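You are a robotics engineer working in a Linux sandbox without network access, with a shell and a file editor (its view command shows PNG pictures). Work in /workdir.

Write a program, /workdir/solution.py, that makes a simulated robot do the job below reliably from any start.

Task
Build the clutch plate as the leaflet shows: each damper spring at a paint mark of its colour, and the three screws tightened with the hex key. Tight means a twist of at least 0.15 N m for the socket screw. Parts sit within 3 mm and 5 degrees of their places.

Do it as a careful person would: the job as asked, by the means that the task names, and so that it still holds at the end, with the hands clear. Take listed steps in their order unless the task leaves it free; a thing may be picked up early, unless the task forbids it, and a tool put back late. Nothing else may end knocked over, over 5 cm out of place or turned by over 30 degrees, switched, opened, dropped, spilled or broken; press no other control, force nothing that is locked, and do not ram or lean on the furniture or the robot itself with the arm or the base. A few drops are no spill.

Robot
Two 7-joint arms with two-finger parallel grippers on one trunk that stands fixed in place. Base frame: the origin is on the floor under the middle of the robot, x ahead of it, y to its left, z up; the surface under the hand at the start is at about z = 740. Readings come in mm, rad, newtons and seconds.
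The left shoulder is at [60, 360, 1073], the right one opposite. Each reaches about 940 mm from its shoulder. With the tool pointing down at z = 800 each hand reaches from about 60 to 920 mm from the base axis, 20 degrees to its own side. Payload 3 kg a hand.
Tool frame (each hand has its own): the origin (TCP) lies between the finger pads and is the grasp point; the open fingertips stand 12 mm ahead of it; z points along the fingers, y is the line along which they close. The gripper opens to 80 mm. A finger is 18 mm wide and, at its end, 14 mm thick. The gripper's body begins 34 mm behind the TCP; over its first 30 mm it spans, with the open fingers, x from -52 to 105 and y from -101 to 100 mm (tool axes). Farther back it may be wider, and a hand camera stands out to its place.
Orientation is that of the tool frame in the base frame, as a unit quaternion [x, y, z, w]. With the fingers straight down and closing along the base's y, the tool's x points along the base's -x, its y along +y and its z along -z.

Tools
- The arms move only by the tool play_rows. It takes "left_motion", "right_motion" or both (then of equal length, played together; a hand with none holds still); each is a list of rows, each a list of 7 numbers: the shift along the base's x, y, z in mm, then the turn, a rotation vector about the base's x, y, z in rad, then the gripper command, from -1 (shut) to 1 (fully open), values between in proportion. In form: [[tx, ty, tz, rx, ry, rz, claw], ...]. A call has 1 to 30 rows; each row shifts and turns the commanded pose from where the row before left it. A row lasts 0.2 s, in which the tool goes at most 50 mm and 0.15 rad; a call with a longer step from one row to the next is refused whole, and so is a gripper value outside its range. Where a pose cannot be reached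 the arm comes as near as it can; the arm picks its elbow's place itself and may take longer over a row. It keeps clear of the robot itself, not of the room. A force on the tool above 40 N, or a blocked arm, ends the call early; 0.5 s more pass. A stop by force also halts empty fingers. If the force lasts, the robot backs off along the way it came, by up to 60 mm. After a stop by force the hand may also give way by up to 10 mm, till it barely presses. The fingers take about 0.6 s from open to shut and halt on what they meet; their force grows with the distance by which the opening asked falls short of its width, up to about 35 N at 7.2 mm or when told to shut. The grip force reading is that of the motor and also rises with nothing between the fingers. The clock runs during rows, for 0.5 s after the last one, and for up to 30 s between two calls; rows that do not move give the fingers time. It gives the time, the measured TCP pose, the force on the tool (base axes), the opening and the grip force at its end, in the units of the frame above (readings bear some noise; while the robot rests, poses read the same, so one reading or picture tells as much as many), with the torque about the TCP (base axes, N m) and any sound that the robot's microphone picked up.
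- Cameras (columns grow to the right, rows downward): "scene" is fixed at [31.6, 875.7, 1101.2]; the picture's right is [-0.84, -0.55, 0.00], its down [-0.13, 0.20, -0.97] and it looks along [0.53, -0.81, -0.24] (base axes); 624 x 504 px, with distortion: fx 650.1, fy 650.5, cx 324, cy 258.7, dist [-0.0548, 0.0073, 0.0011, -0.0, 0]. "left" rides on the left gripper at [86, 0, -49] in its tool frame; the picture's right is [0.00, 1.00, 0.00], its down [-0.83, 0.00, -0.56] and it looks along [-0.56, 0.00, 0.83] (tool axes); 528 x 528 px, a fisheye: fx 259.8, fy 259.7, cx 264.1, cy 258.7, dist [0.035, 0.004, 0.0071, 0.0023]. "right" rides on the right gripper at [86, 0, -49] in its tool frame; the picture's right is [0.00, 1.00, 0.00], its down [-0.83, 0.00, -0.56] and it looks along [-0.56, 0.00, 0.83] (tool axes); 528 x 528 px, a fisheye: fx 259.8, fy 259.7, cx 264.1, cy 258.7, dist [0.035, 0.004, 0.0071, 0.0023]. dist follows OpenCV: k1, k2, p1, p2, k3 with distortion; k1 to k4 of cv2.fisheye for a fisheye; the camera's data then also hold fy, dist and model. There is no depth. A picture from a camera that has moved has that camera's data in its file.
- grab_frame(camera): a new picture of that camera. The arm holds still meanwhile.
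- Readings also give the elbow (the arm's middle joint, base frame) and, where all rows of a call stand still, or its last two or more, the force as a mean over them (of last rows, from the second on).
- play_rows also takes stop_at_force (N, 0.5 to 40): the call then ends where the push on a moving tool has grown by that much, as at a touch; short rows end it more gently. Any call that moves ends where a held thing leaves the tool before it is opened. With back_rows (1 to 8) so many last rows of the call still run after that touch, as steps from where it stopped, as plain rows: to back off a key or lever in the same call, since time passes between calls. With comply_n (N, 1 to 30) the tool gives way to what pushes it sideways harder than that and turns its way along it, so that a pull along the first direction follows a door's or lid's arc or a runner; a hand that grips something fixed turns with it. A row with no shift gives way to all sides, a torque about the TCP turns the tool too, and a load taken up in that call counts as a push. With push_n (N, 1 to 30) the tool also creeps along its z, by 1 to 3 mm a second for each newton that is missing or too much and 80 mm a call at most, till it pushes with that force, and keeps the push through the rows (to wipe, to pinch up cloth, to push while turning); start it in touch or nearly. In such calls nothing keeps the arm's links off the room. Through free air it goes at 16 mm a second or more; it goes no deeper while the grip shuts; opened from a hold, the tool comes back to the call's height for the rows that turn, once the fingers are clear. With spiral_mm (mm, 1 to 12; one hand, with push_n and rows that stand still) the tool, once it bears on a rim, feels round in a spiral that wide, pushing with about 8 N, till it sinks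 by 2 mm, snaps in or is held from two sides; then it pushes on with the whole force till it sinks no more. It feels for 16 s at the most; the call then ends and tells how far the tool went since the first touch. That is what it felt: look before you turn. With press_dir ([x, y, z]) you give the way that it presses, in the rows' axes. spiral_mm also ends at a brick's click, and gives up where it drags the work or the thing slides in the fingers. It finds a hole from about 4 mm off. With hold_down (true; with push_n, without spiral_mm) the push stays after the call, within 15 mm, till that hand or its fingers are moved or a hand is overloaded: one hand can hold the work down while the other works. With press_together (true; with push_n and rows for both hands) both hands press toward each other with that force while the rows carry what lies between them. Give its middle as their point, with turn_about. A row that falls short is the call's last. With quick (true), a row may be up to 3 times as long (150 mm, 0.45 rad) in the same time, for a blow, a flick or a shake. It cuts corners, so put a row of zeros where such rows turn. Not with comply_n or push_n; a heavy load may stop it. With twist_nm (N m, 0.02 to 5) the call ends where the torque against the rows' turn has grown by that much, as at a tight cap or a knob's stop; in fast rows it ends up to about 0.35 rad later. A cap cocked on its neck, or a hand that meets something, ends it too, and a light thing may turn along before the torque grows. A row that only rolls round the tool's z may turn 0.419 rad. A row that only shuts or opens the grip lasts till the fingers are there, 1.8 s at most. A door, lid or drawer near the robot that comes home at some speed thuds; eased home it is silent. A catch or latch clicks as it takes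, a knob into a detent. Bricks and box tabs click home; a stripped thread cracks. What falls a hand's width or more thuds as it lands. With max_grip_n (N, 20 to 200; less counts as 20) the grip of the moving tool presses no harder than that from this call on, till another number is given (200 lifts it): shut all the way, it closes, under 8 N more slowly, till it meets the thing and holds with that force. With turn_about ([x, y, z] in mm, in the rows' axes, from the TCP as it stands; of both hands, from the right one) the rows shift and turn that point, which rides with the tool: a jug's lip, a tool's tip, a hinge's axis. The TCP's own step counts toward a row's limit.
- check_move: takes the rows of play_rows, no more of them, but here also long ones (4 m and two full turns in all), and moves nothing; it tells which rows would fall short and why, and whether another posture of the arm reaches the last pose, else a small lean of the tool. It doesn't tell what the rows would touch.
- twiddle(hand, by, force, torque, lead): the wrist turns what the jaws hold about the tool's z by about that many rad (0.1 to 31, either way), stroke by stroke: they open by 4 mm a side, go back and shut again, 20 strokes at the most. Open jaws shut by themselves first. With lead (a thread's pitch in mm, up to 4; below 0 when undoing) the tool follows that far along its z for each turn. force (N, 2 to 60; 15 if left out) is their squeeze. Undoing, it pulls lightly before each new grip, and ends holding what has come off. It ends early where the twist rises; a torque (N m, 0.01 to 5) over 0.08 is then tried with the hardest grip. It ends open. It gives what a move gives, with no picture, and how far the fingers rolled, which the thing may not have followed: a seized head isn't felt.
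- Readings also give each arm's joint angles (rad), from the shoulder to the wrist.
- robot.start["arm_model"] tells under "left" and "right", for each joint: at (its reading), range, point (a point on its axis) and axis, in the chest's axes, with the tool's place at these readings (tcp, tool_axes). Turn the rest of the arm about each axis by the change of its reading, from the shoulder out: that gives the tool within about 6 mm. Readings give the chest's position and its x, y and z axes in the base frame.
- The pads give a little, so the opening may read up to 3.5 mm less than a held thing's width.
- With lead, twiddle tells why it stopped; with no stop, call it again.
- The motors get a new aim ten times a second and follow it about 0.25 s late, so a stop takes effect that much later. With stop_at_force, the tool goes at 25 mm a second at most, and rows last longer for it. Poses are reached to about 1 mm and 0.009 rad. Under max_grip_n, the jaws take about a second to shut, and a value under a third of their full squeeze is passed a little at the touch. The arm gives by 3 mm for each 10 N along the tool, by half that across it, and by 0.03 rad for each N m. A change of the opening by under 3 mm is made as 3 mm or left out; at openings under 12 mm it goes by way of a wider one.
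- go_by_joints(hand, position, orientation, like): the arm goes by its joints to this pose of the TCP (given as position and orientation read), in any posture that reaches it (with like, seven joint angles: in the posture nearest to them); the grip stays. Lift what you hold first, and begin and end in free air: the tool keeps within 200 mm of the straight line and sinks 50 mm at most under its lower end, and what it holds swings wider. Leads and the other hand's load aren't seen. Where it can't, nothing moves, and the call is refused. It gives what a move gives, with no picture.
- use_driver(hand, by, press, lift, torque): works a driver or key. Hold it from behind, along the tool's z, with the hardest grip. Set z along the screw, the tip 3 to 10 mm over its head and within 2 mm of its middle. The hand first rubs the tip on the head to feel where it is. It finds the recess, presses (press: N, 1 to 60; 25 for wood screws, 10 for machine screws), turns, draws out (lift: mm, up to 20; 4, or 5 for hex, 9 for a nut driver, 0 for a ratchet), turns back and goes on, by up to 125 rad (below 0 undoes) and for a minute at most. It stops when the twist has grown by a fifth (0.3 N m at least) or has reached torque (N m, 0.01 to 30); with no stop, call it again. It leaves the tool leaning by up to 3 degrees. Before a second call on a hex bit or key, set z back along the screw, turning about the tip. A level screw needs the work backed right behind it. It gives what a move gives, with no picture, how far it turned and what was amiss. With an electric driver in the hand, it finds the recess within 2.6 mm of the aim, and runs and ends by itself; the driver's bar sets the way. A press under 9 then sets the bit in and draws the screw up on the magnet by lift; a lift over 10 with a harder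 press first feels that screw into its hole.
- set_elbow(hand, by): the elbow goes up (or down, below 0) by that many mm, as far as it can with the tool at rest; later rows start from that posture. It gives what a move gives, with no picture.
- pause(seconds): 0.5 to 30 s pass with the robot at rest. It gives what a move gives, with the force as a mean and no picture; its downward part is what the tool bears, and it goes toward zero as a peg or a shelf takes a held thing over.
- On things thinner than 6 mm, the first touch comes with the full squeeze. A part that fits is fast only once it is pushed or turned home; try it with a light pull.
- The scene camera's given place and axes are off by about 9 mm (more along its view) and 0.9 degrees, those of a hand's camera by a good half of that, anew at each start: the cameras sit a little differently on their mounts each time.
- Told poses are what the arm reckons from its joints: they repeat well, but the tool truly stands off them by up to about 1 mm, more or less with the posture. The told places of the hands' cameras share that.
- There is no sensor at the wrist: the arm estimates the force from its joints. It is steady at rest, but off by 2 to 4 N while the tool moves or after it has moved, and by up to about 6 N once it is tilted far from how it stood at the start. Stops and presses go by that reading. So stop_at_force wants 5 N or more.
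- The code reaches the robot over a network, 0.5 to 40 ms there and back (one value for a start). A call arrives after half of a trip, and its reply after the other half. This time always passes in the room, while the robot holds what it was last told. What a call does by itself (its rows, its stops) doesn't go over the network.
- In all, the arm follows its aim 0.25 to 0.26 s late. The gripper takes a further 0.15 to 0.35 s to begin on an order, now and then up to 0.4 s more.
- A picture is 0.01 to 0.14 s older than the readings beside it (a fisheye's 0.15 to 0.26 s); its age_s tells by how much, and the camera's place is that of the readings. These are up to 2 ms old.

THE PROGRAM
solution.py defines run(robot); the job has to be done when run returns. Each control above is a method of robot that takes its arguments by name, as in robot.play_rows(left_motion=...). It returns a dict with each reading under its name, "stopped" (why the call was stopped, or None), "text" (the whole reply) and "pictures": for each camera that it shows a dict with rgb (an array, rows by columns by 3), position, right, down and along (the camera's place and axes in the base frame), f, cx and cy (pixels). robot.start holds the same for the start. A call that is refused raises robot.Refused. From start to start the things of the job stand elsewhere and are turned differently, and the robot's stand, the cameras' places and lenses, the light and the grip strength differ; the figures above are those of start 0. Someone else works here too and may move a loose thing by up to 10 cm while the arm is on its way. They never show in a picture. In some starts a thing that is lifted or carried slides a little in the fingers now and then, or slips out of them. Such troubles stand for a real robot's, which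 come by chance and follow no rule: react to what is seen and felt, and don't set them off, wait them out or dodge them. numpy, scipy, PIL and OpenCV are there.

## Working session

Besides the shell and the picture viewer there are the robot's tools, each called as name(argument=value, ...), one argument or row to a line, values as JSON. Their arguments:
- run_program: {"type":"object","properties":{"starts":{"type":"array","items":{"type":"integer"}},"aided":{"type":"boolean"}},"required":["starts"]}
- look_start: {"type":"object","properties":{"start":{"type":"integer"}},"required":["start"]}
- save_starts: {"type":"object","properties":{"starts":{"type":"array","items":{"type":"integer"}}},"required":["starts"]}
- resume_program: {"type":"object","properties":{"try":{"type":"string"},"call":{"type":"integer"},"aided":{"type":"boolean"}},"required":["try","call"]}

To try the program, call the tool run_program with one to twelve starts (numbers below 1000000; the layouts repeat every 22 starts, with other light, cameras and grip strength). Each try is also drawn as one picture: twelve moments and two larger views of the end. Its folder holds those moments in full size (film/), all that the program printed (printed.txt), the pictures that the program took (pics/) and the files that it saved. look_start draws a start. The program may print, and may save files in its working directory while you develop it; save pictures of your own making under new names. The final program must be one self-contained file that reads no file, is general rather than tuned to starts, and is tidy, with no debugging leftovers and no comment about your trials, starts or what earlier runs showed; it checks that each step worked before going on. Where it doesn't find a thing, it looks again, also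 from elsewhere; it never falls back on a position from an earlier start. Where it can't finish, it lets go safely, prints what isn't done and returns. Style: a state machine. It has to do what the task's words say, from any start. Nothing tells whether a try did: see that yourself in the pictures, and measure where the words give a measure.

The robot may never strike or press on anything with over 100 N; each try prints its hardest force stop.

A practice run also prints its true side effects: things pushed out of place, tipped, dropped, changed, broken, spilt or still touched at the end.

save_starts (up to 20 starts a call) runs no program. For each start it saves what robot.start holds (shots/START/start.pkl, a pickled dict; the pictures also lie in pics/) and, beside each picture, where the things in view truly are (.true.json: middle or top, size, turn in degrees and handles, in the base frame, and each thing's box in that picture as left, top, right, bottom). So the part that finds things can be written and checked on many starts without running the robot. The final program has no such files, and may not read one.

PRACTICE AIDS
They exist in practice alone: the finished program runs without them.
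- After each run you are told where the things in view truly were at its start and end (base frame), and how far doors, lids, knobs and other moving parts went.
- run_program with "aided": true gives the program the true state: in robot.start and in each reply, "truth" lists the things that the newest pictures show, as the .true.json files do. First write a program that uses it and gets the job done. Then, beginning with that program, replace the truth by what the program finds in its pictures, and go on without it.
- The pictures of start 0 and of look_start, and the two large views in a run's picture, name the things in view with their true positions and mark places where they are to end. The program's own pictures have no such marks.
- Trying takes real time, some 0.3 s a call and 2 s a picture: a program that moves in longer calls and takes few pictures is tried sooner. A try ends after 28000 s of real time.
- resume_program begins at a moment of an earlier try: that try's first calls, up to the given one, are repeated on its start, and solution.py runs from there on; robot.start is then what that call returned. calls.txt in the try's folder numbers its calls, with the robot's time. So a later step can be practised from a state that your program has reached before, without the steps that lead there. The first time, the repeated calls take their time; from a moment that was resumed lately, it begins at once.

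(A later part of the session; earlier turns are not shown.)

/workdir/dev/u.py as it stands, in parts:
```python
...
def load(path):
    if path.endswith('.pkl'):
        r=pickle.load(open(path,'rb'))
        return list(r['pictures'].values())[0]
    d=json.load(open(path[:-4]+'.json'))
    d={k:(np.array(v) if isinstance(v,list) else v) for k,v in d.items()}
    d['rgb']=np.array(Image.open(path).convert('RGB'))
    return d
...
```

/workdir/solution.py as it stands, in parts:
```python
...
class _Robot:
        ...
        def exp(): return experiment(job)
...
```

run_program(
  starts=[110,111,112,113,114,116,118,119,121,123,124,126],
  aided=true,
)

```text
start 110: the program ran to its end; ended at 951 s after 704 calls; force stops 0; side effects: none; picture: runs/022_start110/film.png
truly, at the start (base frame, mm): splined hub middle [607.0, 332.0, 768.0], turned -90.0 degrees; damper cover middle [611.0, -266.0, 759.0], turned -179.0 degrees; friction washer middle [473.0, -120.0, 761.0], turned -90.0 degrees; friction washer middle [473.0, -270.0, 761.0], turned -90.0 degrees; blue preload ring middle [473.0, -195.0, 761.0], turned -90.0 degrees; red damper spring middle [560.0, 445.0, 762.0], turned -109.0 degrees; yellow damper spring middle [421.0, 405.0, 762.0], turned -90.0 degrees; red damper spring middle [472.0, 310.0, 762.0], turned -180.0 degrees; yellow damper spring middle [421.0, 337.0, 762.0], turned -90.0 degrees; red damper spring middle [483.0, 269.0, 762.0], turned -90.0 degrees; yellow damper spring middle [421.0, 269.0, 762.0], turned -90.0 degrees; socket screw middle [359.0, -36.0, 750.0], turned 148.0 degrees; socket screw middle [405.0, -158.0, 763.0], turned -90.0 degrees; socket screw middle [357.0, -198.0, 750.0],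 turned -165.0 degrees; long hex key middle [403.0, -280.0, 810.0], turned -90.0 degrees; lined clutch disc middle [547.0, 70.0, 788.0], turned -90.0 degrees
truly, at the end (base frame, mm): splined hub middle [607.0, 332.0, 768.0], turned -90.0 degrees; damper cover middle [547.0, 71.0, 799.0], turned -90.0 degrees; friction washer middle [473.0, -120.0, 761.0], turned -90.0 degrees; friction washer middle [473.0, -270.0, 761.0], turned -90.0 degrees; blue preload ring middle [473.0, -195.0, 761.0], turned -90.0 degrees; red damper spring middle [560.0, 445.0, 762.0], turned -109.0 degrees; yellow damper spring middle [421.0, 405.0, 762.0], turned -90.0 degrees; red damper spring middle [472.0, 310.0, 762.0], turned -180.0 degrees; yellow damper spring middle [421.0, 337.0, 762.0], turned -90.0 degrees; red damper spring middle [483.0, 269.0, 762.0], turned -90.0 degrees; yellow damper spring middle [421.0, 269.0, 762.0], turned -90.0 degrees; socket screw middle [359.0, -36.0, 750.0], turned 148.0 degrees; socket screw middle [357.0, -198.0, 750.0], turned -165.0 degrees
t=951 real=4538 ['690:the right arm did not get to its place']

start 111: the program ran to its end; ended at 502 s after 353 calls; force stops 0; side effects: none; picture: runs/022_start111/film.png
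truly, at the start (base frame, mm): splined hub middle [515.0, 295.0, 768.0], turned 149.0 degrees; damper cover middle [507.0, -338.0, 759.0], turned -90.0 degrees; friction washer middle [373.0, -270.0, 761.0], turned -90.0 degrees; friction washer middle [373.0, -420.0, 761.0], turned -90.0 degrees; blue preload ring middle [373.0, -345.0, 761.0], turned -90.0 degrees; red damper spring middle [364.0, 219.0, 762.0], turned -13.0 degrees; yellow damper spring middle [313.0, 293.0, 762.0], turned 134.0 degrees; red damper spring middle [383.0, 187.0, 762.0], turned -90.0 degrees; yellow damper spring middle [321.0, 187.0, 762.0], turned -90.0 degrees; red damper spring middle [500.0, 150.0, 762.0], turned -157.0 degrees; yellow damper spring middle [321.0, 119.0, 762.0], turned -90.0 degrees; socket screw middle [305.0, -260.0, 763.0], turned -90.0 degrees; socket screw middle [252.0, -313.0, 746.0], turned -57.0 degrees; socket screw middle [305.0, -356.0, 763.0], turned -90.0 degrees; lined clutch disc middle [447.0, -80.0, 788.0], turned -90.0 degrees; long hex key middle [303.0, -430.0, 810.0], turned -90.0 degrees
truly, at the end (base frame, mm): splined hub middle [515.0, 295.0, 768.0], turned 149.0 degrees; damper cover middle [447.0, -80.0, 799.0], turned -90.0 degrees; friction washer middle [373.0, -270.0, 761.0], turned -90.0 degrees; friction washer middle [373.0, -420.0, 761.0], turned -90.0 degrees; blue preload ring middle [373.0, -345.0, 761.0], turned -90.0 degrees; red damper spring middle [364.0, 219.0, 762.0], turned -13.0 degrees; yellow damper spring middle [313.0, 293.0, 762.0], turned 134.0 degrees; red damper spring middle [383.0, 186.0, 762.0], turned -90.0 degrees; yellow damper spring middle [321.0, 187.0, 762.0], turned -90.0 degrees; red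 damper spring middle [500.0, 150.0, 762.0], turned -157.0 degrees; yellow damper spring middle [321.0, 119.0, 762.0], turned -90.0 degrees; socket screw middle [482.0, -19.0, 796.0], turned 139.0 degrees; socket screw middle [252.0, -313.0, 746.0], turned -57.0 degrees; socket screw middle [305.0, -356.0, 763.0], turned -90.0 degrees; long hex key middle [485.0, 45.0, 809.0], turned 177.0 degrees; lined clutch disc middle [447.0, -80.0, 788.0], turned -90.0 degrees
Not in place: hex key. Screws put in but not tightened: 0
t=502 real=2674 ['340:the right arm has no free way', '342:the hex key cannot be put in as it is held', '344:the hex key cannot be put in as it is held', '346:the hex key cannot be put in as it is held', '348:the hex key cannot be put in as it is held', '350:the hex key cannot be put in as it is held']

start 112: the program ran to its end; ended at 284 s after 179 calls; force stops 0; side effects: none; picture: runs/022_start112/film.png
truly, at the start (base frame, mm): splined hub middle [794.0, 338.0, 768.0], turned -76.0 degrees; damper cover middle [807.0, -288.0, 759.0], turned -90.0 degrees; friction washer middle [673.0, -220.0, 761.0], turned -90.0 degrees; friction washer middle [673.0, -370.0, 761.0], turned -90.0 degrees; blue preload ring middle [673.0, -295.0, 761.0], turned -90.0 degrees; red damper spring middle [662.0, 347.0, 762.0], turned 120.0 degrees; yellow damper spring middle [661.0, 285.0, 762.0], turned -72.0 degrees; red damper spring middle [683.0, 237.0, 762.0], turned -90.0 degrees; yellow damper spring middle [588.0, 220.0, 762.0], turned 111.0 degrees; red damper spring middle [683.0, 169.0, 762.0], turned -90.0 degrees; yellow damper spring middle [621.0, 169.0, 762.0], turned -90.0 degrees; socket screw middle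 [605.0, -210.0, 763.0], turned -90.0 degrees; socket screw middle [605.0, -258.0, 763.0], turned -90.0 degrees; socket screw middle [552.0, -286.0, 746.0], turned -124.0 degrees; long hex key middle [603.0, -380.0, 810.0], turned -90.0 degrees; lined clutch disc middle [747.0, -30.0, 788.0], turned -90.0 degrees
truly, at the end (base frame, mm): splined hub middle [794.0, 338.0, 768.0], turned -77.0 degrees; damper cover middle [747.0, -30.0, 799.0], turned -90.0 degrees; friction washer middle [673.0, -220.0, 761.0], turned -90.0 degrees; friction washer middle [673.0, -370.0, 761.0], turned -90.0 degrees; blue preload ring middle [673.0, -295.0, 761.0], turned -90.0 degrees; red damper spring middle [662.0, 347.0, 762.0], turned 120.0 degrees; yellow damper spring middle [661.0, 285.0, 762.0], turned -72.0 degrees; red damper spring middle [683.0, 237.0, 762.0], turned -90.0 degrees; yellow damper spring middle [588.0, 220.0, 762.0], turned 111.0 degrees; red damper spring middle [683.0, 169.0, 762.0], turned -90.0 degrees; yellow damper spring middle [621.0, 169.0, 762.0], turned -90.0 degrees; socket screw middle [782.0, 31.0, 796.0], turned -26.0 degrees; socket screw middle [605.0, -258.0, 763.0], turned -90.0 degrees; socket screw middle [552.0, -286.0, 746.0], turned -124.0 degrees
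t=284 real=1248 ['165:the right arm has no free way']

start 113: the program ran to its end; ended at 1299 s after 970 calls; force stops 2, the hardest at 40 N; side effects: none; picture: runs/022_start113/film.png
truly, at the start (base frame, mm): splined hub middle [604.0, 408.0, 768.0], turned -142.0 degrees; damper cover middle [557.0, -188.0, 759.0], turned -90.0 degrees; friction washer middle [423.0, -120.0, 761.0], turned -90.0 degrees; friction washer middle [423.0, -270.0, 761.0], turned -90.0 degrees; blue preload ring middle [423.0, -195.0, 761.0], turned -90.0 degrees; red damper spring middle [412.0, 440.0, 762.0], turned -12.0 degrees; yellow damper spring middle [312.0, 511.0, 750.0], turned 34.0 degrees; red damper spring middle [433.0, 337.0, 762.0], turned -90.0 degrees; yellow damper spring middle [371.0, 337.0, 762.0], turned -90.0 degrees; red damper spring middle [433.0, 269.0, 762.0], turned -90.0 degrees; yellow damper spring middle [371.0, 269.0, 762.0], turned -90.0 degrees; socket screw middle [355.0, -110.0, 763.0], turned -90.0 degrees; socket screw middle [311.0, -134.0, 750.0], turned 176.0 degrees; socket screw middle [317.0, -195.0, 747.0], turned -84.0 degrees; clutch plate leaflet middle [795.0, 53.0, 873.0], turned -93.0 degrees; lined clutch disc middle [497.0, 70.0, 788.0], turned -90.0 degrees
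truly, at the end (base frame, mm): splined hub middle [604.0, 408.0, 768.0], turned -142.0 degrees; damper cover middle [496.0, 70.0, 799.0], turned -90.0 degrees; friction washer middle [423.0, -120.0, 761.0], turned -90.0 degrees; friction washer middle [423.0, -270.0, 761.0], turned -90.0 degrees; blue preload ring middle [423.0, -195.0, 761.0], turned -90.0 degrees; red damper spring middle [412.0, 440.0, 762.0], turned -12.0 degrees; yellow damper spring middle [312.0, 511.0, 750.0], turned 34.0 degrees; red damper spring middle [433.0, 337.0, 762.0], turned -90.0 degrees; yellow damper spring middle [371.0, 337.0, 762.0], turned -90.0 degrees; red damper spring middle [433.0, 269.0, 762.0], turned -90.0 degrees; yellow damper spring middle [371.0, 269.0, 762.0], turned -90.0 degrees; socket screw middle [427.0, 70.0, 795.0], turned 93.0 degrees; socket screw middle [470.0, -229.0, 762.0], turned -172.0 degrees; socket screw middle [317.0, -195.0, 747.0], turned -84.0 degrees
t=1299 real=5798 ['141:the screw does not go in']

start 114: the program ran to its end; ended at 386 s after 285 calls; force stops 0; side effects: none; picture: runs/022_start114/film.png
truly, at the start (base frame, mm): splined hub middle [561.0, 420.0, 768.0], turned 177.0 degrees; damper cover middle [557.0, -188.0, 759.0], turned -90.0 degrees; friction washer middle [423.0, -120.0, 761.0], turned -90.0 degrees; friction washer middle [423.0, -270.0, 761.0], turned -90.0 degrees; blue preload ring middle [423.0, -195.0, 761.0], turned -90.0 degrees; red damper spring middle [476.0, 429.0, 762.0], turned -85.0 degrees; yellow damper spring middle [387.0, 453.0, 762.0], turned -62.0 degrees; red damper spring middle [433.0, 337.0, 762.0], turned -90.0 degrees; yellow damper spring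 middle [399.0, 391.0, 762.0], turned -48.0 degrees; red damper spring middle [525.0, 247.0, 762.0], turned -44.0 degrees; yellow damper spring middle [371.0, 269.0, 762.0], turned -90.0 degrees; socket screw middle [355.0, -110.0, 763.0], turned -90.0 degrees; socket screw middle [372.0, -149.0, 758.0], turned 21.0 degrees; socket screw middle [336.0, -210.0, 758.0], turned 145.0 degrees; lined clutch disc middle [497.0, 70.0, 788.0], turned -90.0 degrees; clutch job board middle [485.0, 70.0, 761.0], turned -90.0 degrees
truly, at the end (base frame, mm): splined hub middle [561.0, 420.0, 768.0], turned 177.0 degrees; damper cover middle [497.0, 70.0, 799.0], turned 29.0 degrees; friction washer middle [423.0, -120.0, 761.0], turned -90.0 degrees; friction washer middle [423.0, -270.0, 761.0], turned -90.0 degrees; blue preload ring middle [423.0, -195.0, 761.0], turned -90.0 degrees; red damper spring middle [476.0, 428.0, 762.0], turned -85.0 degrees; yellow damper spring middle [387.0, 453.0, 762.0], turned -62.0 degrees; red damper spring middle [433.0, 337.0, 762.0], turned -90.0 degrees; yellow damper spring middle [399.0, 391.0, 762.0], turned -48.0 degrees; red damper spring middle [525.0, 247.0, 762.0], turned -44.0 degrees; yellow damper spring middle [371.0, 269.0, 762.0], turned -90.0 degrees; socket screw middle [427.0, 70.0, 796.0], turned -139.0 degrees; socket screw middle [372.0, -149.0, 758.0], turned 21.0 degrees; socket screw middle [336.0, -210.0, 758.0], turned 145.0 degrees
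t=386 real=2046 ['271:the right arm did not get to its place']

start 116: the program ran to its end; ended at 449 s after 334 calls; force stops 0; side effects: none; picture: runs/022_start116/film.png
truly, at the start (base frame, mm): splined hub middle [757.0, 182.0, 768.0], turned -90.0 degrees; damper cover middle [783.0, -423.0, 759.0], turned 99.0 degrees; friction washer middle [623.0, -270.0, 761.0], turned -90.0 degrees; friction washer middle [623.0, -420.0, 761.0], turned -90.0 degrees; blue preload ring middle [623.0, -345.0, 761.0], turned -90.0 degrees; red damper spring middle [708.0, 404.0, 750.0], turned -1.0 degrees; yellow damper spring middle [590.0, 294.0, 762.0], turned -129.0 degrees; red damper spring middle [633.0, 187.0, 762.0], turned -90.0 degrees; yellow damper spring middle [571.0, 187.0, 762.0], turned -90.0 degrees; red damper spring middle [633.0, 119.0, 762.0], turned -90.0 degrees; yellow damper spring middle [571.0, 119.0, 762.0], turned -90.0 degrees; socket screw middle [526.0, -259.0, 758.0], turned -15.0 degrees; socket screw middle [555.0, -308.0, 763.0], turned -90.0 degrees; socket screw middle [555.0, -356.0, 763.0], turned -90.0 degrees; long hex key middle [553.0, -430.0, 810.0], turned -90.0 degrees; lined clutch disc middle [697.0, -80.0, 788.0], turned -90.0 degrees
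truly, at the end (base frame, mm): splined hub middle [757.0, 182.0, 768.0], turned -90.0 degrees; damper cover middle [697.0, -80.0, 799.0], turned 150.0 degrees; friction washer middle [623.0, -270.0, 761.0], turned -90.0 degrees; friction washer middle [623.0, -420.0, 761.0], turned -90.0 degrees; blue preload ring middle [623.0, -345.0, 761.0], turned -90.0 degrees; red damper spring middle [708.0, 404.0, 750.0], turned -1.0 degrees; yellow damper spring middle [590.0, 294.0, 762.0], turned -129.0 degrees; red damper spring middle [633.0, 187.0, 762.0], turned -90.0 degrees; yellow damper spring middle [571.0, 187.0, 762.0], turned -90.0 degrees; red damper spring middle [633.0, 119.0, 762.0], turned -90.0 degrees; yellow damper spring middle [571.0, 119.0, 762.0], turned -90.0 degrees; socket screw middle [526.0, -259.0, 758.0], turned -14.0 degrees; socket screw middle [555.0, -356.0, 763.0], turned -90.0 degrees
t=449 real=2389 ['36:the cover is not where it was seen', '320:the right arm did not get to its place']

start 118: the program ran to its end; ended at 1310 s after 943 calls; force stops 0; side effects: none; picture: runs/022_start118/film.png
truly, at the start (base frame, mm): splined hub middle [557.0, 282.0, 768.0], turned -90.0 degrees; damper cover middle [582.0, -335.0, 759.0], turned 75.0 degrees; friction washer middle [423.0, -170.0, 761.0], turned -90.0 degrees; friction washer middle [423.0, -320.0, 761.0], turned -90.0 degrees; blue preload ring middle [423.0, -245.0, 761.0], turned -90.0 degrees; red damper spring middle [502.0, 412.0, 762.0], turned -171.0 degrees; yellow damper spring middle [372.0, 400.0, 762.0], turned -121.0 degrees; red damper spring middle [401.0, 337.0, 762.0], turned 29.0 degrees; yellow damper spring middle [333.0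, 335.0, 762.0], turned -105.0 degrees; red damper spring middle [431.0, 248.0, 762.0], turned 96.0 degrees; yellow damper spring middle [328.0, 266.0, 762.0], turned -97.0 degrees; socket screw middle [320.0, -79.0, 750.0], turned -117.0 degrees; socket screw middle [355.0, -208.0, 763.0], turned -90.0 degrees; socket screw middle [355.0, -256.0, 763.0], turned -90.0 degrees; long hex key middle [353.0, -330.0, 810.0], turned -90.0 degrees; lined clutch disc middle [497.0, 20.0, 788.0], turned -90.0 degrees
truly, at the end (base frame, mm): splined hub middle [557.0, 282.0, 768.0], turned -90.0 degrees; damper cover middle [498.0, 20.0, 799.0], turned -90.0 degrees; friction washer middle [423.0, -170.0, 761.0], turned -90.0 degrees; friction washer middle [427.0, -321.0, 763.0], turned -82.0 degrees; blue preload ring middle [423.0, -245.0, 761.0], turned -90.0 degrees; red damper spring middle [502.0, 412.0, 762.0], turned -171.0 degrees; yellow damper spring middle [372.0, 400.0, 762.0], turned -121.0 degrees; red damper spring middle [401.0, 337.0, 762.0], turned 29.0 degrees; yellow damper spring middle [333.0, 335.0, 762.0], turned -105.0 degrees; red damper spring middle [431.0, 248.0, 762.0], turned 96.0 degrees; yellow damper spring middle [328.0, 266.0, 762.0], turned -97.0 degrees; socket screw middle [318.0, -73.0, 746.0], turned 112.0 degrees; socket screw middle [427.0, 20.0, 796.0], turned 76.0 degrees; socket screw middle [355.0, -256.0, 763.0], turned -90.0 degrees
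Not in place: hex key. Screws put in but not tightened: 0
t=1310 real=5773 ['830:the hex key does not sit rightly', '854:no hex key is within reach', '876:no hex key is within reach', '898:no hex key is within reach', '920:no hex key is within reach', '942:no hex key is within reach']

start 119: the program ran to its end; ended at 283 s after 188 calls; force stops 0; side effects: none; picture: runs/022_start119/film.png
truly, at the start (base frame, mm): splined hub middle [577.0, 271.0, 768.0], turned -170.0 degrees; damper cover middle [584.0, -434.0, 759.0], turned -91.0 degrees; friction washer middle [423.0, -270.0, 761.0], turned -90.0 degrees; friction washer middle [423.0, -420.0, 761.0], turned -90.0 degrees; blue preload ring middle [423.0, -345.0, 761.0], turned -90.0 degrees; red damper spring middle [433.0, 255.0, 762.0], turned -90.0 degrees; yellow damper spring middle [401.0, 307.0, 762.0], turned 156.0 degrees; red damper spring middle [433.0, 187.0, 762.0], turned -90.0 degrees; yellow damper spring middle [344.0, 200.0, 762.0], turned -129.0 degrees; red damper spring middle [496.0, 120.0, 762.0], turned 80.0 degrees; yellow damper spring middle [371.0, 119.0, 762.0], turned -90.0 degrees; socket screw middle [302.0, -282.0, 746.0], turned -148.0 degrees; socket screw middle [355.0, -308.0, 763.0], turned -90.0 degrees; socket screw middle [298.0, -336.0, 746.0], turned 23.0 degrees; lined clutch disc middle [497.0, -80.0, 788.0], turned -90.0 degrees; long hex key middle [353.0, -430.0, 810.0], turned -90.0 degrees
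truly, at the end (base frame, mm): splined hub middle [577.0, 271.0, 768.0], turned -170.0 degrees; damper cover middle [496.0, -79.0, 799.0], turned -90.0 degrees; friction washer middle [423.0, -270.0, 761.0], turned -90.0 degrees; friction washer middle [423.0, -420.0, 761.0], turned -90.0 degrees; blue preload ring middle [423.0, -345.0, 761.0], turned -90.0 degrees; red damper spring middle [433.0, 255.0, 762.0], turned -90.0 degrees; yellow damper spring middle [401.0, 307.0, 762.0], turned 156.0 degrees; red damper spring middle [433.0, 187.0, 762.0], turned -90.0 degrees; yellow damper spring middle [344.0, 200.0, 762.0], turned -129.0 degrees; red damper spring middle [496.0, 120.0, 762.0], turned 80.0 degrees; yellow damper spring middle [371.0, 119.0, 762.0], turned -90.0 degrees; socket screw middle [302.0, -282.0, 746.0], turned -148.0 degrees; socket screw middle [427.0, -80.0, 796.0], turned 71.0 degrees; socket screw middle [298.0, -336.0, 746.0], turned 23.0 degrees
t=283 real=1296 ['169:the right arm has no free way']

start 121: the program ran to its end; ended at 351 s after 245 calls; force stops 0; side effects: none; picture: runs/022_start121/film.png
truly, at the start (base frame, mm): splined hub middle [703.0, 352.0, 768.0], turned -150.0 degrees; damper cover middle [688.0, -323.0, 759.0], turned 2.0 degrees; friction washer middle [523.0, -170.0, 761.0], turned -90.0 degrees; friction washer middle [523.0, -320.0, 761.0], turned -90.0 degrees; blue preload ring middle [523.0, -245.0, 761.0], turned -90.0 degrees; red damper spring middle [533.0, 355.0, 762.0], turned -90.0 degrees; yellow damper spring middle [468.0, 397.0, 762.0], turned -91.0 degrees; red damper spring middle [533.0, 287.0, 762.0], turned -90.0 degrees; yellow damper spring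 middle [454.0, 312.0, 762.0], turned 159.0 degrees; red damper spring middle [533.0, 219.0, 762.0], turned -90.0 degrees; yellow damper spring middle [471.0, 219.0, 762.0], turned -90.0 degrees; socket screw middle [417.0, -187.0, 746.0], turned -41.0 degrees; socket screw middle [467.0, -221.0, 758.0], turned 111.0 degrees; socket screw middle [455.0, -256.0, 763.0], turned -90.0 degrees; long hex key middle [453.0, -330.0, 810.0], turned -90.0 degrees; lined clutch disc middle [597.0, 20.0, 788.0], turned -90.0 degrees
truly, at the end (base frame, mm): splined hub middle [703.0, 352.0, 768.0], turned -150.0 degrees; damper cover middle [597.0, 20.0, 799.0], turned 150.0 degrees; friction washer middle [523.0, -170.0, 761.0], turned -90.0 degrees; friction washer middle [523.0, -320.0, 761.0], turned -90.0 degrees; blue preload ring middle [523.0, -245.0, 761.0], turned -90.0 degrees; red damper spring middle [533.0, 355.0, 762.0], turned -90.0 degrees; yellow damper spring middle [468.0, 397.0, 762.0], turned -91.0 degrees; red damper spring middle [533.0, 287.0, 762.0], turned -90.0 degrees; yellow damper spring middle [454.0, 312.0, 762.0], turned 159.0 degrees; red damper spring middle [533.0, 219.0, 762.0], turned -90.0 degrees; yellow damper spring middle [471.0, 219.0, 762.0], turned -90.0 degrees; socket screw middle [632.0, -270.0, 758.0], turned 44.0 degrees; socket screw middle [632.0, -190.0, 758.0], turned -86.0 degrees; socket screw middle [632.0, 81.0, 796.0], turned -110.0 degrees
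t=351 real=1398 ['231:the right arm did not get to its place']

start 123: the program ran to its end; ended at 255 s after 184 calls; force stops 1, the hardest at 40 N; side effects: none; picture: runs/022_start123/film.png
truly, at the start (base frame, mm): splined hub middle [507.0, 182.0, 768.0], turned -90.0 degrees; damper cover middle [507.0, -338.0, 759.0], turned -90.0 degrees; friction washer middle [373.0, -270.0, 761.0], turned -90.0 degrees; friction washer middle [373.0, -420.0, 761.0], turned -90.0 degrees; blue preload ring middle [373.0, -345.0, 761.0], turned -90.0 degrees; red damper spring middle [497.0, 297.0, 762.0], turned -162.0 degrees; yellow damper spring middle [335.0, 299.0, 762.0], turned -153.0 degrees; red damper spring middle [393.0, 231.0, 762.0], turned -16.0 degrees; yellow damper spring middle [321.0, 187.0, 762.0], turned -90.0 degrees; red damper spring middle [383.0, 119.0, 762.0], turned -90.0 degrees; yellow damper spring middle [321.0, 119.0, 762.0], turned -90.0 degrees; socket screw middle [266.0, -245.0, 747.0], turned 81.0 degrees; socket screw middle [264.0, -322.0, 746.0], turned -173.0 degrees; socket screw middle [305.0, -356.0, 763.0], turned -90.0 degrees; long hex key middle [303.0, -430.0, 810.0], turned -90.0 degrees; lined clutch disc middle [447.0, -80.0, 788.0], turned -90.0 degrees
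truly, at the end (base frame, mm): splined hub middle [507.0, 182.0, 768.0], turned -90.0 degrees; damper cover middle [447.0, -80.0, 799.0], turned -90.0 degrees; friction washer middle [373.0, -270.0, 761.0], turned -90.0 degrees; friction washer middle [373.0, -420.0, 761.0], turned -90.0 degrees; blue preload ring middle [373.0, -345.0, 761.0], turned -90.0 degrees; red damper spring middle [497.0, 297.0, 762.0], turned -162.0 degrees; yellow damper spring middle [335.0, 299.0, 762.0], turned -153.0 degrees; red damper spring middle [393.0, 231.0, 762.0], turned -16.0 degrees; yellow damper spring middle [321.0, 187.0, 762.0], turned -90.0 degrees; red damper spring middle [383.0, 119.0, 762.0], turned -90.0 degrees; yellow damper spring middle [321.0, 119.0, 762.0], turned -90.0 degrees; socket screw middle [266.0, -245.0, 747.0], turned 81.0 degrees; socket screw middle [264.0, -322.0, 746.0], turned -173.0 degrees; socket screw middle [482.0, -19.0, 796.0], turned 113.0 degrees
t=255 real=1242 ['170:the right arm has no free way']

start 124: the program ran to its end; ended at 490 s after 361 calls; force stops 0; side effects: none; picture: runs/022_start124/film.png
truly, at the start (base frame, mm): splined hub middle [607.0, 232.0, 768.0], turned -90.0 degrees; damper cover middle [621.0, -354.0, 759.0], turned -167.0 degrees; friction washer middle [473.0, -220.0, 761.0], turned -90.0 degrees; friction washer middle [473.0, -370.0, 761.0], turned -90.0 degrees; blue preload ring middle [473.0, -295.0, 761.0], turned -90.0 degrees; red damper spring middle [466.0, 354.0, 762.0], turned 154.0 degrees; yellow damper spring middle [412.0, 366.0, 762.0], turned 22.0 degrees; red damper spring middle [444.0, 264.0, 762.0], turned 173.0 degrees; yellow damper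 spring middle [385.0, 215.0, 762.0], turned 172.0 degrees; red damper spring middle [483.0, 169.0, 762.0], turned -90.0 degrees; yellow damper spring middle [421.0, 169.0, 762.0], turned -90.0 degrees; socket screw middle [405.0, -210.0, 763.0], turned -90.0 degrees; socket screw middle [405.0, -258.0, 763.0], turned -90.0 degrees; socket screw middle [368.0, -321.0, 750.0], turned -162.0 degrees; long hex key middle [403.0, -380.0, 810.0], turned -90.0 degrees; lined clutch disc middle [547.0, -30.0, 788.0], turned -90.0 degrees
truly, at the end (base frame, mm): splined hub middle [607.0, 232.0, 768.0], turned -90.0 degrees; damper cover middle [547.0, -30.0, 799.0], turned -90.0 degrees; friction washer middle [473.0, -220.0, 761.0], turned -90.0 degrees; friction washer middle [473.0, -370.0, 761.0], turned -90.0 degrees; blue preload ring middle [473.0, -295.0, 761.0], turned -90.0 degrees; red damper spring middle [466.0, 354.0, 762.0], turned 154.0 degrees; yellow damper spring middle [412.0, 366.0, 762.0], turned 22.0 degrees; red damper spring middle [444.0, 264.0, 762.0], turned 173.0 degrees; yellow damper spring middle [385.0, 215.0, 762.0], turned 172.0 degrees; red damper spring middle [483.0, 169.0, 762.0], turned -90.0 degrees; yellow damper spring middle [421.0, 169.0, 762.0], turned -90.0 degrees; socket screw middle [582.0, -90.0, 796.0], turned -119.0 degrees; socket screw middle [405.0, -258.0, 763.0], turned -90.0 degrees; socket screw middle [368.0, -321.0, 750.0], turned -162.0 degrees
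t=490 real=2578 ['347:the right arm did not get to its place']

start 126: the program ran to its end; ended at 385 s after 289 calls; force stops 0; side effects: none; picture: runs/022_start126/film.png
truly, at the start (base frame, mm): splined hub middle [662.0, 334.0, 768.0], turned -82.0 degrees; damper cover middle [607.0, -238.0, 759.0], turned -90.0 degrees; friction washer middle [473.0, -170.0, 761.0], turned -90.0 degrees; friction washer middle [473.0, -320.0, 761.0], turned -90.0 degrees; blue preload ring middle [473.0, -245.0, 761.0], turned -90.0 degrees; red damper spring middle [440.0, 338.0, 762.0], turned -131.0 degrees; yellow damper spring middle [354.0, 371.0, 750.0], turned 139.0 degrees; red damper spring middle [542.0, 314.0, 762.0], turned 106.0 degrees; yellow damper spring middle [380.0, 268.0, 762.0], turned -5.0 degrees; red damper spring middle [483.0, 219.0, 762.0], turned -90.0 degrees; yellow damper spring middle [421.0, 219.0, 762.0], turned -90.0 degrees; socket screw middle [405.0, -160.0, 763.0], turned -90.0 degrees; socket screw middle [353.0, -186.0, 746.0], turned 152.0 degrees; socket screw middle [367.0, -246.0, 746.0], turned 180.0 degrees; lined clutch disc middle [547.0, 20.0, 788.0], turned -90.0 degrees; clutch job board middle [535.0, 20.0, 761.0], turned -90.0 degrees
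truly, at the end (base frame, mm): splined hub middle [662.0, 334.0, 768.0], turned -82.0 degrees; damper cover middle [547.0, 20.0, 799.0], turned 30.0 degrees; friction washer middle [473.0, -170.0, 761.0], turned -90.0 degrees; friction washer middle [473.0, -320.0, 761.0], turned -90.0 degrees; blue preload ring middle [473.0, -245.0, 761.0], turned -90.0 degrees; red damper spring middle [440.0, 338.0, 762.0], turned -131.0 degrees; yellow damper spring middle [354.0, 371.0, 750.0], turned 139.0 degrees; red damper spring middle [542.0, 314.0, 762.0], turned 106.0 degrees; yellow damper spring middle [380.0, 268.0, 762.0], turned -5.0 degrees; red damper spring middle [483.0, 219.0, 762.0], turned -90.0 degrees; yellow damper spring middle [421.0, 219.0, 762.0], turned -90.0 degrees; socket screw middle [582.0, -40.0, 796.0], turned -62.0 degrees; socket screw middle [353.0, -186.0, 746.0], turned 152.0 degrees
t=385 real=2052 ['230:the right arm did not get to its place']
```

```bash
cd /workdir/dev; cat > ex.py <<'E'
import pickle,glob,sys,numpy as np
np.set_printoptions(precision=1,suppress=True,linewidth=200)
R=[]
for f in sorted(glob.glob(f'/workdir/runs/{sys.argv[1]}*/exp.pkl')):
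    r=pickle.load(open(f,'rb')); print(f.split('/')[-2][9:],len(r),end='; ')
    for e in r: e['run']=f.split('/')[-2][9:]; R.append(e)
print()
for S in sorted({e['S'] for e in R}):
    for r in sorted({e['r'] for e in R}):
        out=[]
        for e in R:
            if e['S']==S and e['r']==r:
                d=[-s[1][2] for s in e['steps'][1:]]; k=[s[0][0] for s in e['steps'][1:]]
                ok=next((i for i,x in enumerate(d) if x>3),None)
                out.append(k[ok]+str(ok) if ok is not None else '-%.1f'%max(d))
        print(S,r,'%d/%d'%(sum(o[0]!='-' for o in out),len(out)),' '.join(out))
E
python3 ex.py 022; for s in 110 111 112 114 116 119 121 123 124 126; do echo "== $s"; grep -B4 -m1 "TROUBLE the right arm" ../runs/022_start$s/log.txt | grep -v "fit\|look" | cut -c1-250; done
```

```text
110 29; 111 11; 112 1; 113 36; 114 6; 116 7; 118 36; 119 1; 123 1; 124 10; 126 5; 
A 0 8/9 t1 a3 t1 t1 t1 f0 t1 --0.1 f0
A 0.9 7/9 f0 f0 f0 t2 t1 t1 -0.0 t1 -0.2
A 1.8 4/8 -0.0 t2 -1.2 t1 t1 t2 -0.6 -0.1
B 0 4/6 t1 t1 -0.6 -1.8 f0 t1
B 0.9 4/9 t1 --0.1 -1.3 t2 -0.4 t1 -0.7 f0 -0.4
B 1.8 1/7 -0.3 -0.2 -0.3 --0.2 t2 -1.8 -1.4
C 0 7/9 t1 t2 t1 t2 t1 -1.9 -0.3 t1 t1
C 0.9 9/11 t1 t1 -0.4 t1 t1 f0 a3 t2 -0.0 t2 t1
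C 1.8 4/7 -1.1 t1 t1 --0.2 t1 -1.3 f0
D 0 6/7 t1 t2 t1 t1 t2 f0 -0.2
D 0.9 7/9 t1 t1 t1 t2 f0 t1 -1.0 -0.3 t2
D 1.8 3/9 t1 -0.1 -0.1 -0.4 t1 t1 -0.3 --4.1 -0.7
E 0 5/8 f0 -0.3 f0 f0 -3.0 f0 --0.2 s1
E 0.9 3/6 -2.8 -2.2 s1 s1 -0.0 f0
E 1.8 3/6 s1 t3 -0.4 -0.2 --3.3 s1
F 0 5/7 t3 -0.5 t2 -0.4 f0 t2 f0
F 0.9 5/8 f0 f0 t2 t2 -1.0 -0.2 -0.3 t3
F 1.8 3/8 a4 -1.4 -0.1 a4 t2 --0.8 -1.1 -0.1
== 110
 687  911.2    ! play_rows stopped in row 4 (right hand): the force on the tool changed by as much as was asked; the  []
 687  911.2   feel [581.3   9.3 906. ] off [-0.1  0.1  5.8] F [-1.2, 0.3, 2.4] w 14.7
 688  928.3    ! play_rows None ['the right tool went since the first touch: [-0.5, -0.8, -4.9]']
 689  929.0   turn -0.12 off [0.2 0.1 0. ] z 907.0 F [1.0, -0.6, 8.3] M [0.06, -0.08, -0.01] w 14.7 q7 -0.74 True
 690  930.1 TROUBLE the right arm did not get to its place
== 111
 338  477.2    ! play_rows stopped in row 3 (right hand): the force on the tool changed by as much as was asked; the  []
 338  477.2   feel [482.3 -19.7 906.6] off [0.1 0.6 3.7] F [-1.1, -0.5, 0.1] w 14.6
 339  477.9   turn -0.12 off [-0.7 -0.4  0.3] z 910.6 F [-0.5, 0.3, 0.8] M [0.09, -0.34, 0.0] w 14.6 q7 1.99 True
 340  479.1   MISSED the right arm has no free way
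 340  479.1 TROUBLE the right arm has no free way
== 112
 163  259.7    ! play_rows stopped in row 3 (right hand): the force on the tool changed by as much as was asked; the  []
 163  259.7   feel [783.3  31.7 909.4] off [-1.1 -1.9  3.8] F [1.1, 0.6, 0.6] w 15.0
 164  260.5   turn -0.12 off [ 0.   0.1 -0.1] z 913.1 F [0.2, 0.9, -2.3] M [-0.04, 0.03, -0.04] w 15.0 q7 0.72 True
 165  261.6   MISSED the right arm has no free way
 165  261.6 TROUBLE the right arm has no free way
== 114
 267  355.2    ! play_rows stopped in row 5 (right hand): the force on the tool changed by as much as was asked; the  []
 267  355.2   feel [425.4  69.1 910.2] off [0.3 0.3 6.1] F [2.0, 1.3, -2.8] w 14.6
 270  364.7   turn -0.12 off [1.  1.3 0. ] z 911.3 F [1.8, 0.2, 7.9] M [-0.09, 0.16, -0.04] w 14.6 q7 1.72 True
 271  365.8 TROUBLE the right arm did not get to its place
== 116
 317  425.3    ! play_rows stopped in row 5 (right hand): the force on the tool changed by as much as was asked; the  []
 317  425.3   feel [ 732.1 -139.5  906.3] off [0.1 0.1 4.6] F [-0.4, -0.2, 1.8] w 14.4
 319  427.7   turn 0.12 off [0.1 0.2 0. ] z 907.3 F [-0.2, -0.2, 11.6] M [-0.06, 0.13, -0.03] w 14.4 q7 0.35 True
 320  428.8 TROUBLE the right arm did not get to its place
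== 119
 167  247.6    ! play_rows stopped in row 3 (right hand): the force on the tool changed by as much as was asked; the  []
 167  247.6   feel [426.2 -80.6 909.1] off [ 0.4 -0.6  3.7] F [-0.9, -0.1, -0.4] w 15.2
 168  248.3   turn -0.12 off [-0.1  0.   0. ] z 912.8 F [-0.6, -0.1, -0.8] M [0.14, -0.12, -0.12] w 15.2 q7 1.94 True
 169  249.5   MISSED the right arm has no free way
 169  249.5 TROUBLE the right arm has no free way
== 121
 228  325.5    ! play_rows stopped in row 6 (right hand): the force on the tool changed by as much as was asked; the  []
 228  325.5   feel [631.8  80.8 908.4] off [0.3 0.7 4.9] F [-0.2, 0.4, 0.4] w 14.8
 230  329.4   turn -0.12 off [0.2 0.1 0. ] z 909.2 F [-0.2, 0.5, 7.5] M [-0.11, 0.0, -0.15] w 14.8 q7 -0.03 True
 231  330.5 TROUBLE the right arm did not get to its place
== 123
 166  224.0    ! play_rows stopped in row 6 (right hand): the force on the tool changed by as much as was asked; the  []
 166  224.0   feel [481.8 -19.5 908.3] off [0.9 0.4 4.8] F [0.0, 0.0, 1.6] w 14.8
 169  233.0   turn -0.12 off [ 0.1 -0.6 -0.1] z 908.8 F [1.2, 0.8, -0.8] M [0.16, -0.04, 0.2] w 14.8 q7 1.99 True
 170  234.1   MISSED the right arm has no free way
 170  234.1 TROUBLE the right arm has no free way
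== 124
 344  465.3    ! play_rows stopped in row 6 (right hand): the force on the tool changed by as much as was asked; the  []
 344  465.3   feel [582.9 -88.7 905.7] off [-0.3 -0.6  4.4] F [-1.6, -1.3, -0.6] w 14.7
 346  467.8   turn -0.12 off [1.7 1.6 0. ] z 906.7 F [-1.8, -1.7, 11.5] M [0.14, -0.14, 0.06] w 14.7 q7 -0.78 True
 347  468.9 TROUBLE the right arm did not get to its place
== 126
 226  305.1    ! play_rows stopped in row 5 (right hand): the force on the tool changed by as much as was asked; the  []
 226  305.1   feel [582.1 -41.5 905.8] off [-0.5  0.6  5. ] F [0.2, 1.7, 1.8] w 14.6
 227  322.2    ! play_rows None ['the right tool went since the first touch: [-0.9, -3.1, -3.7]']
 228  322.9   turn -0.12 off [-0.3  0.4  0.1] z 907.2 F [1.6, 1.3, 7.7] M [0.21, -0.01, 0.08] w 14.6 q7 -0.99 True
 230  325.0 TROUBLE the right arm did not get to its place
```

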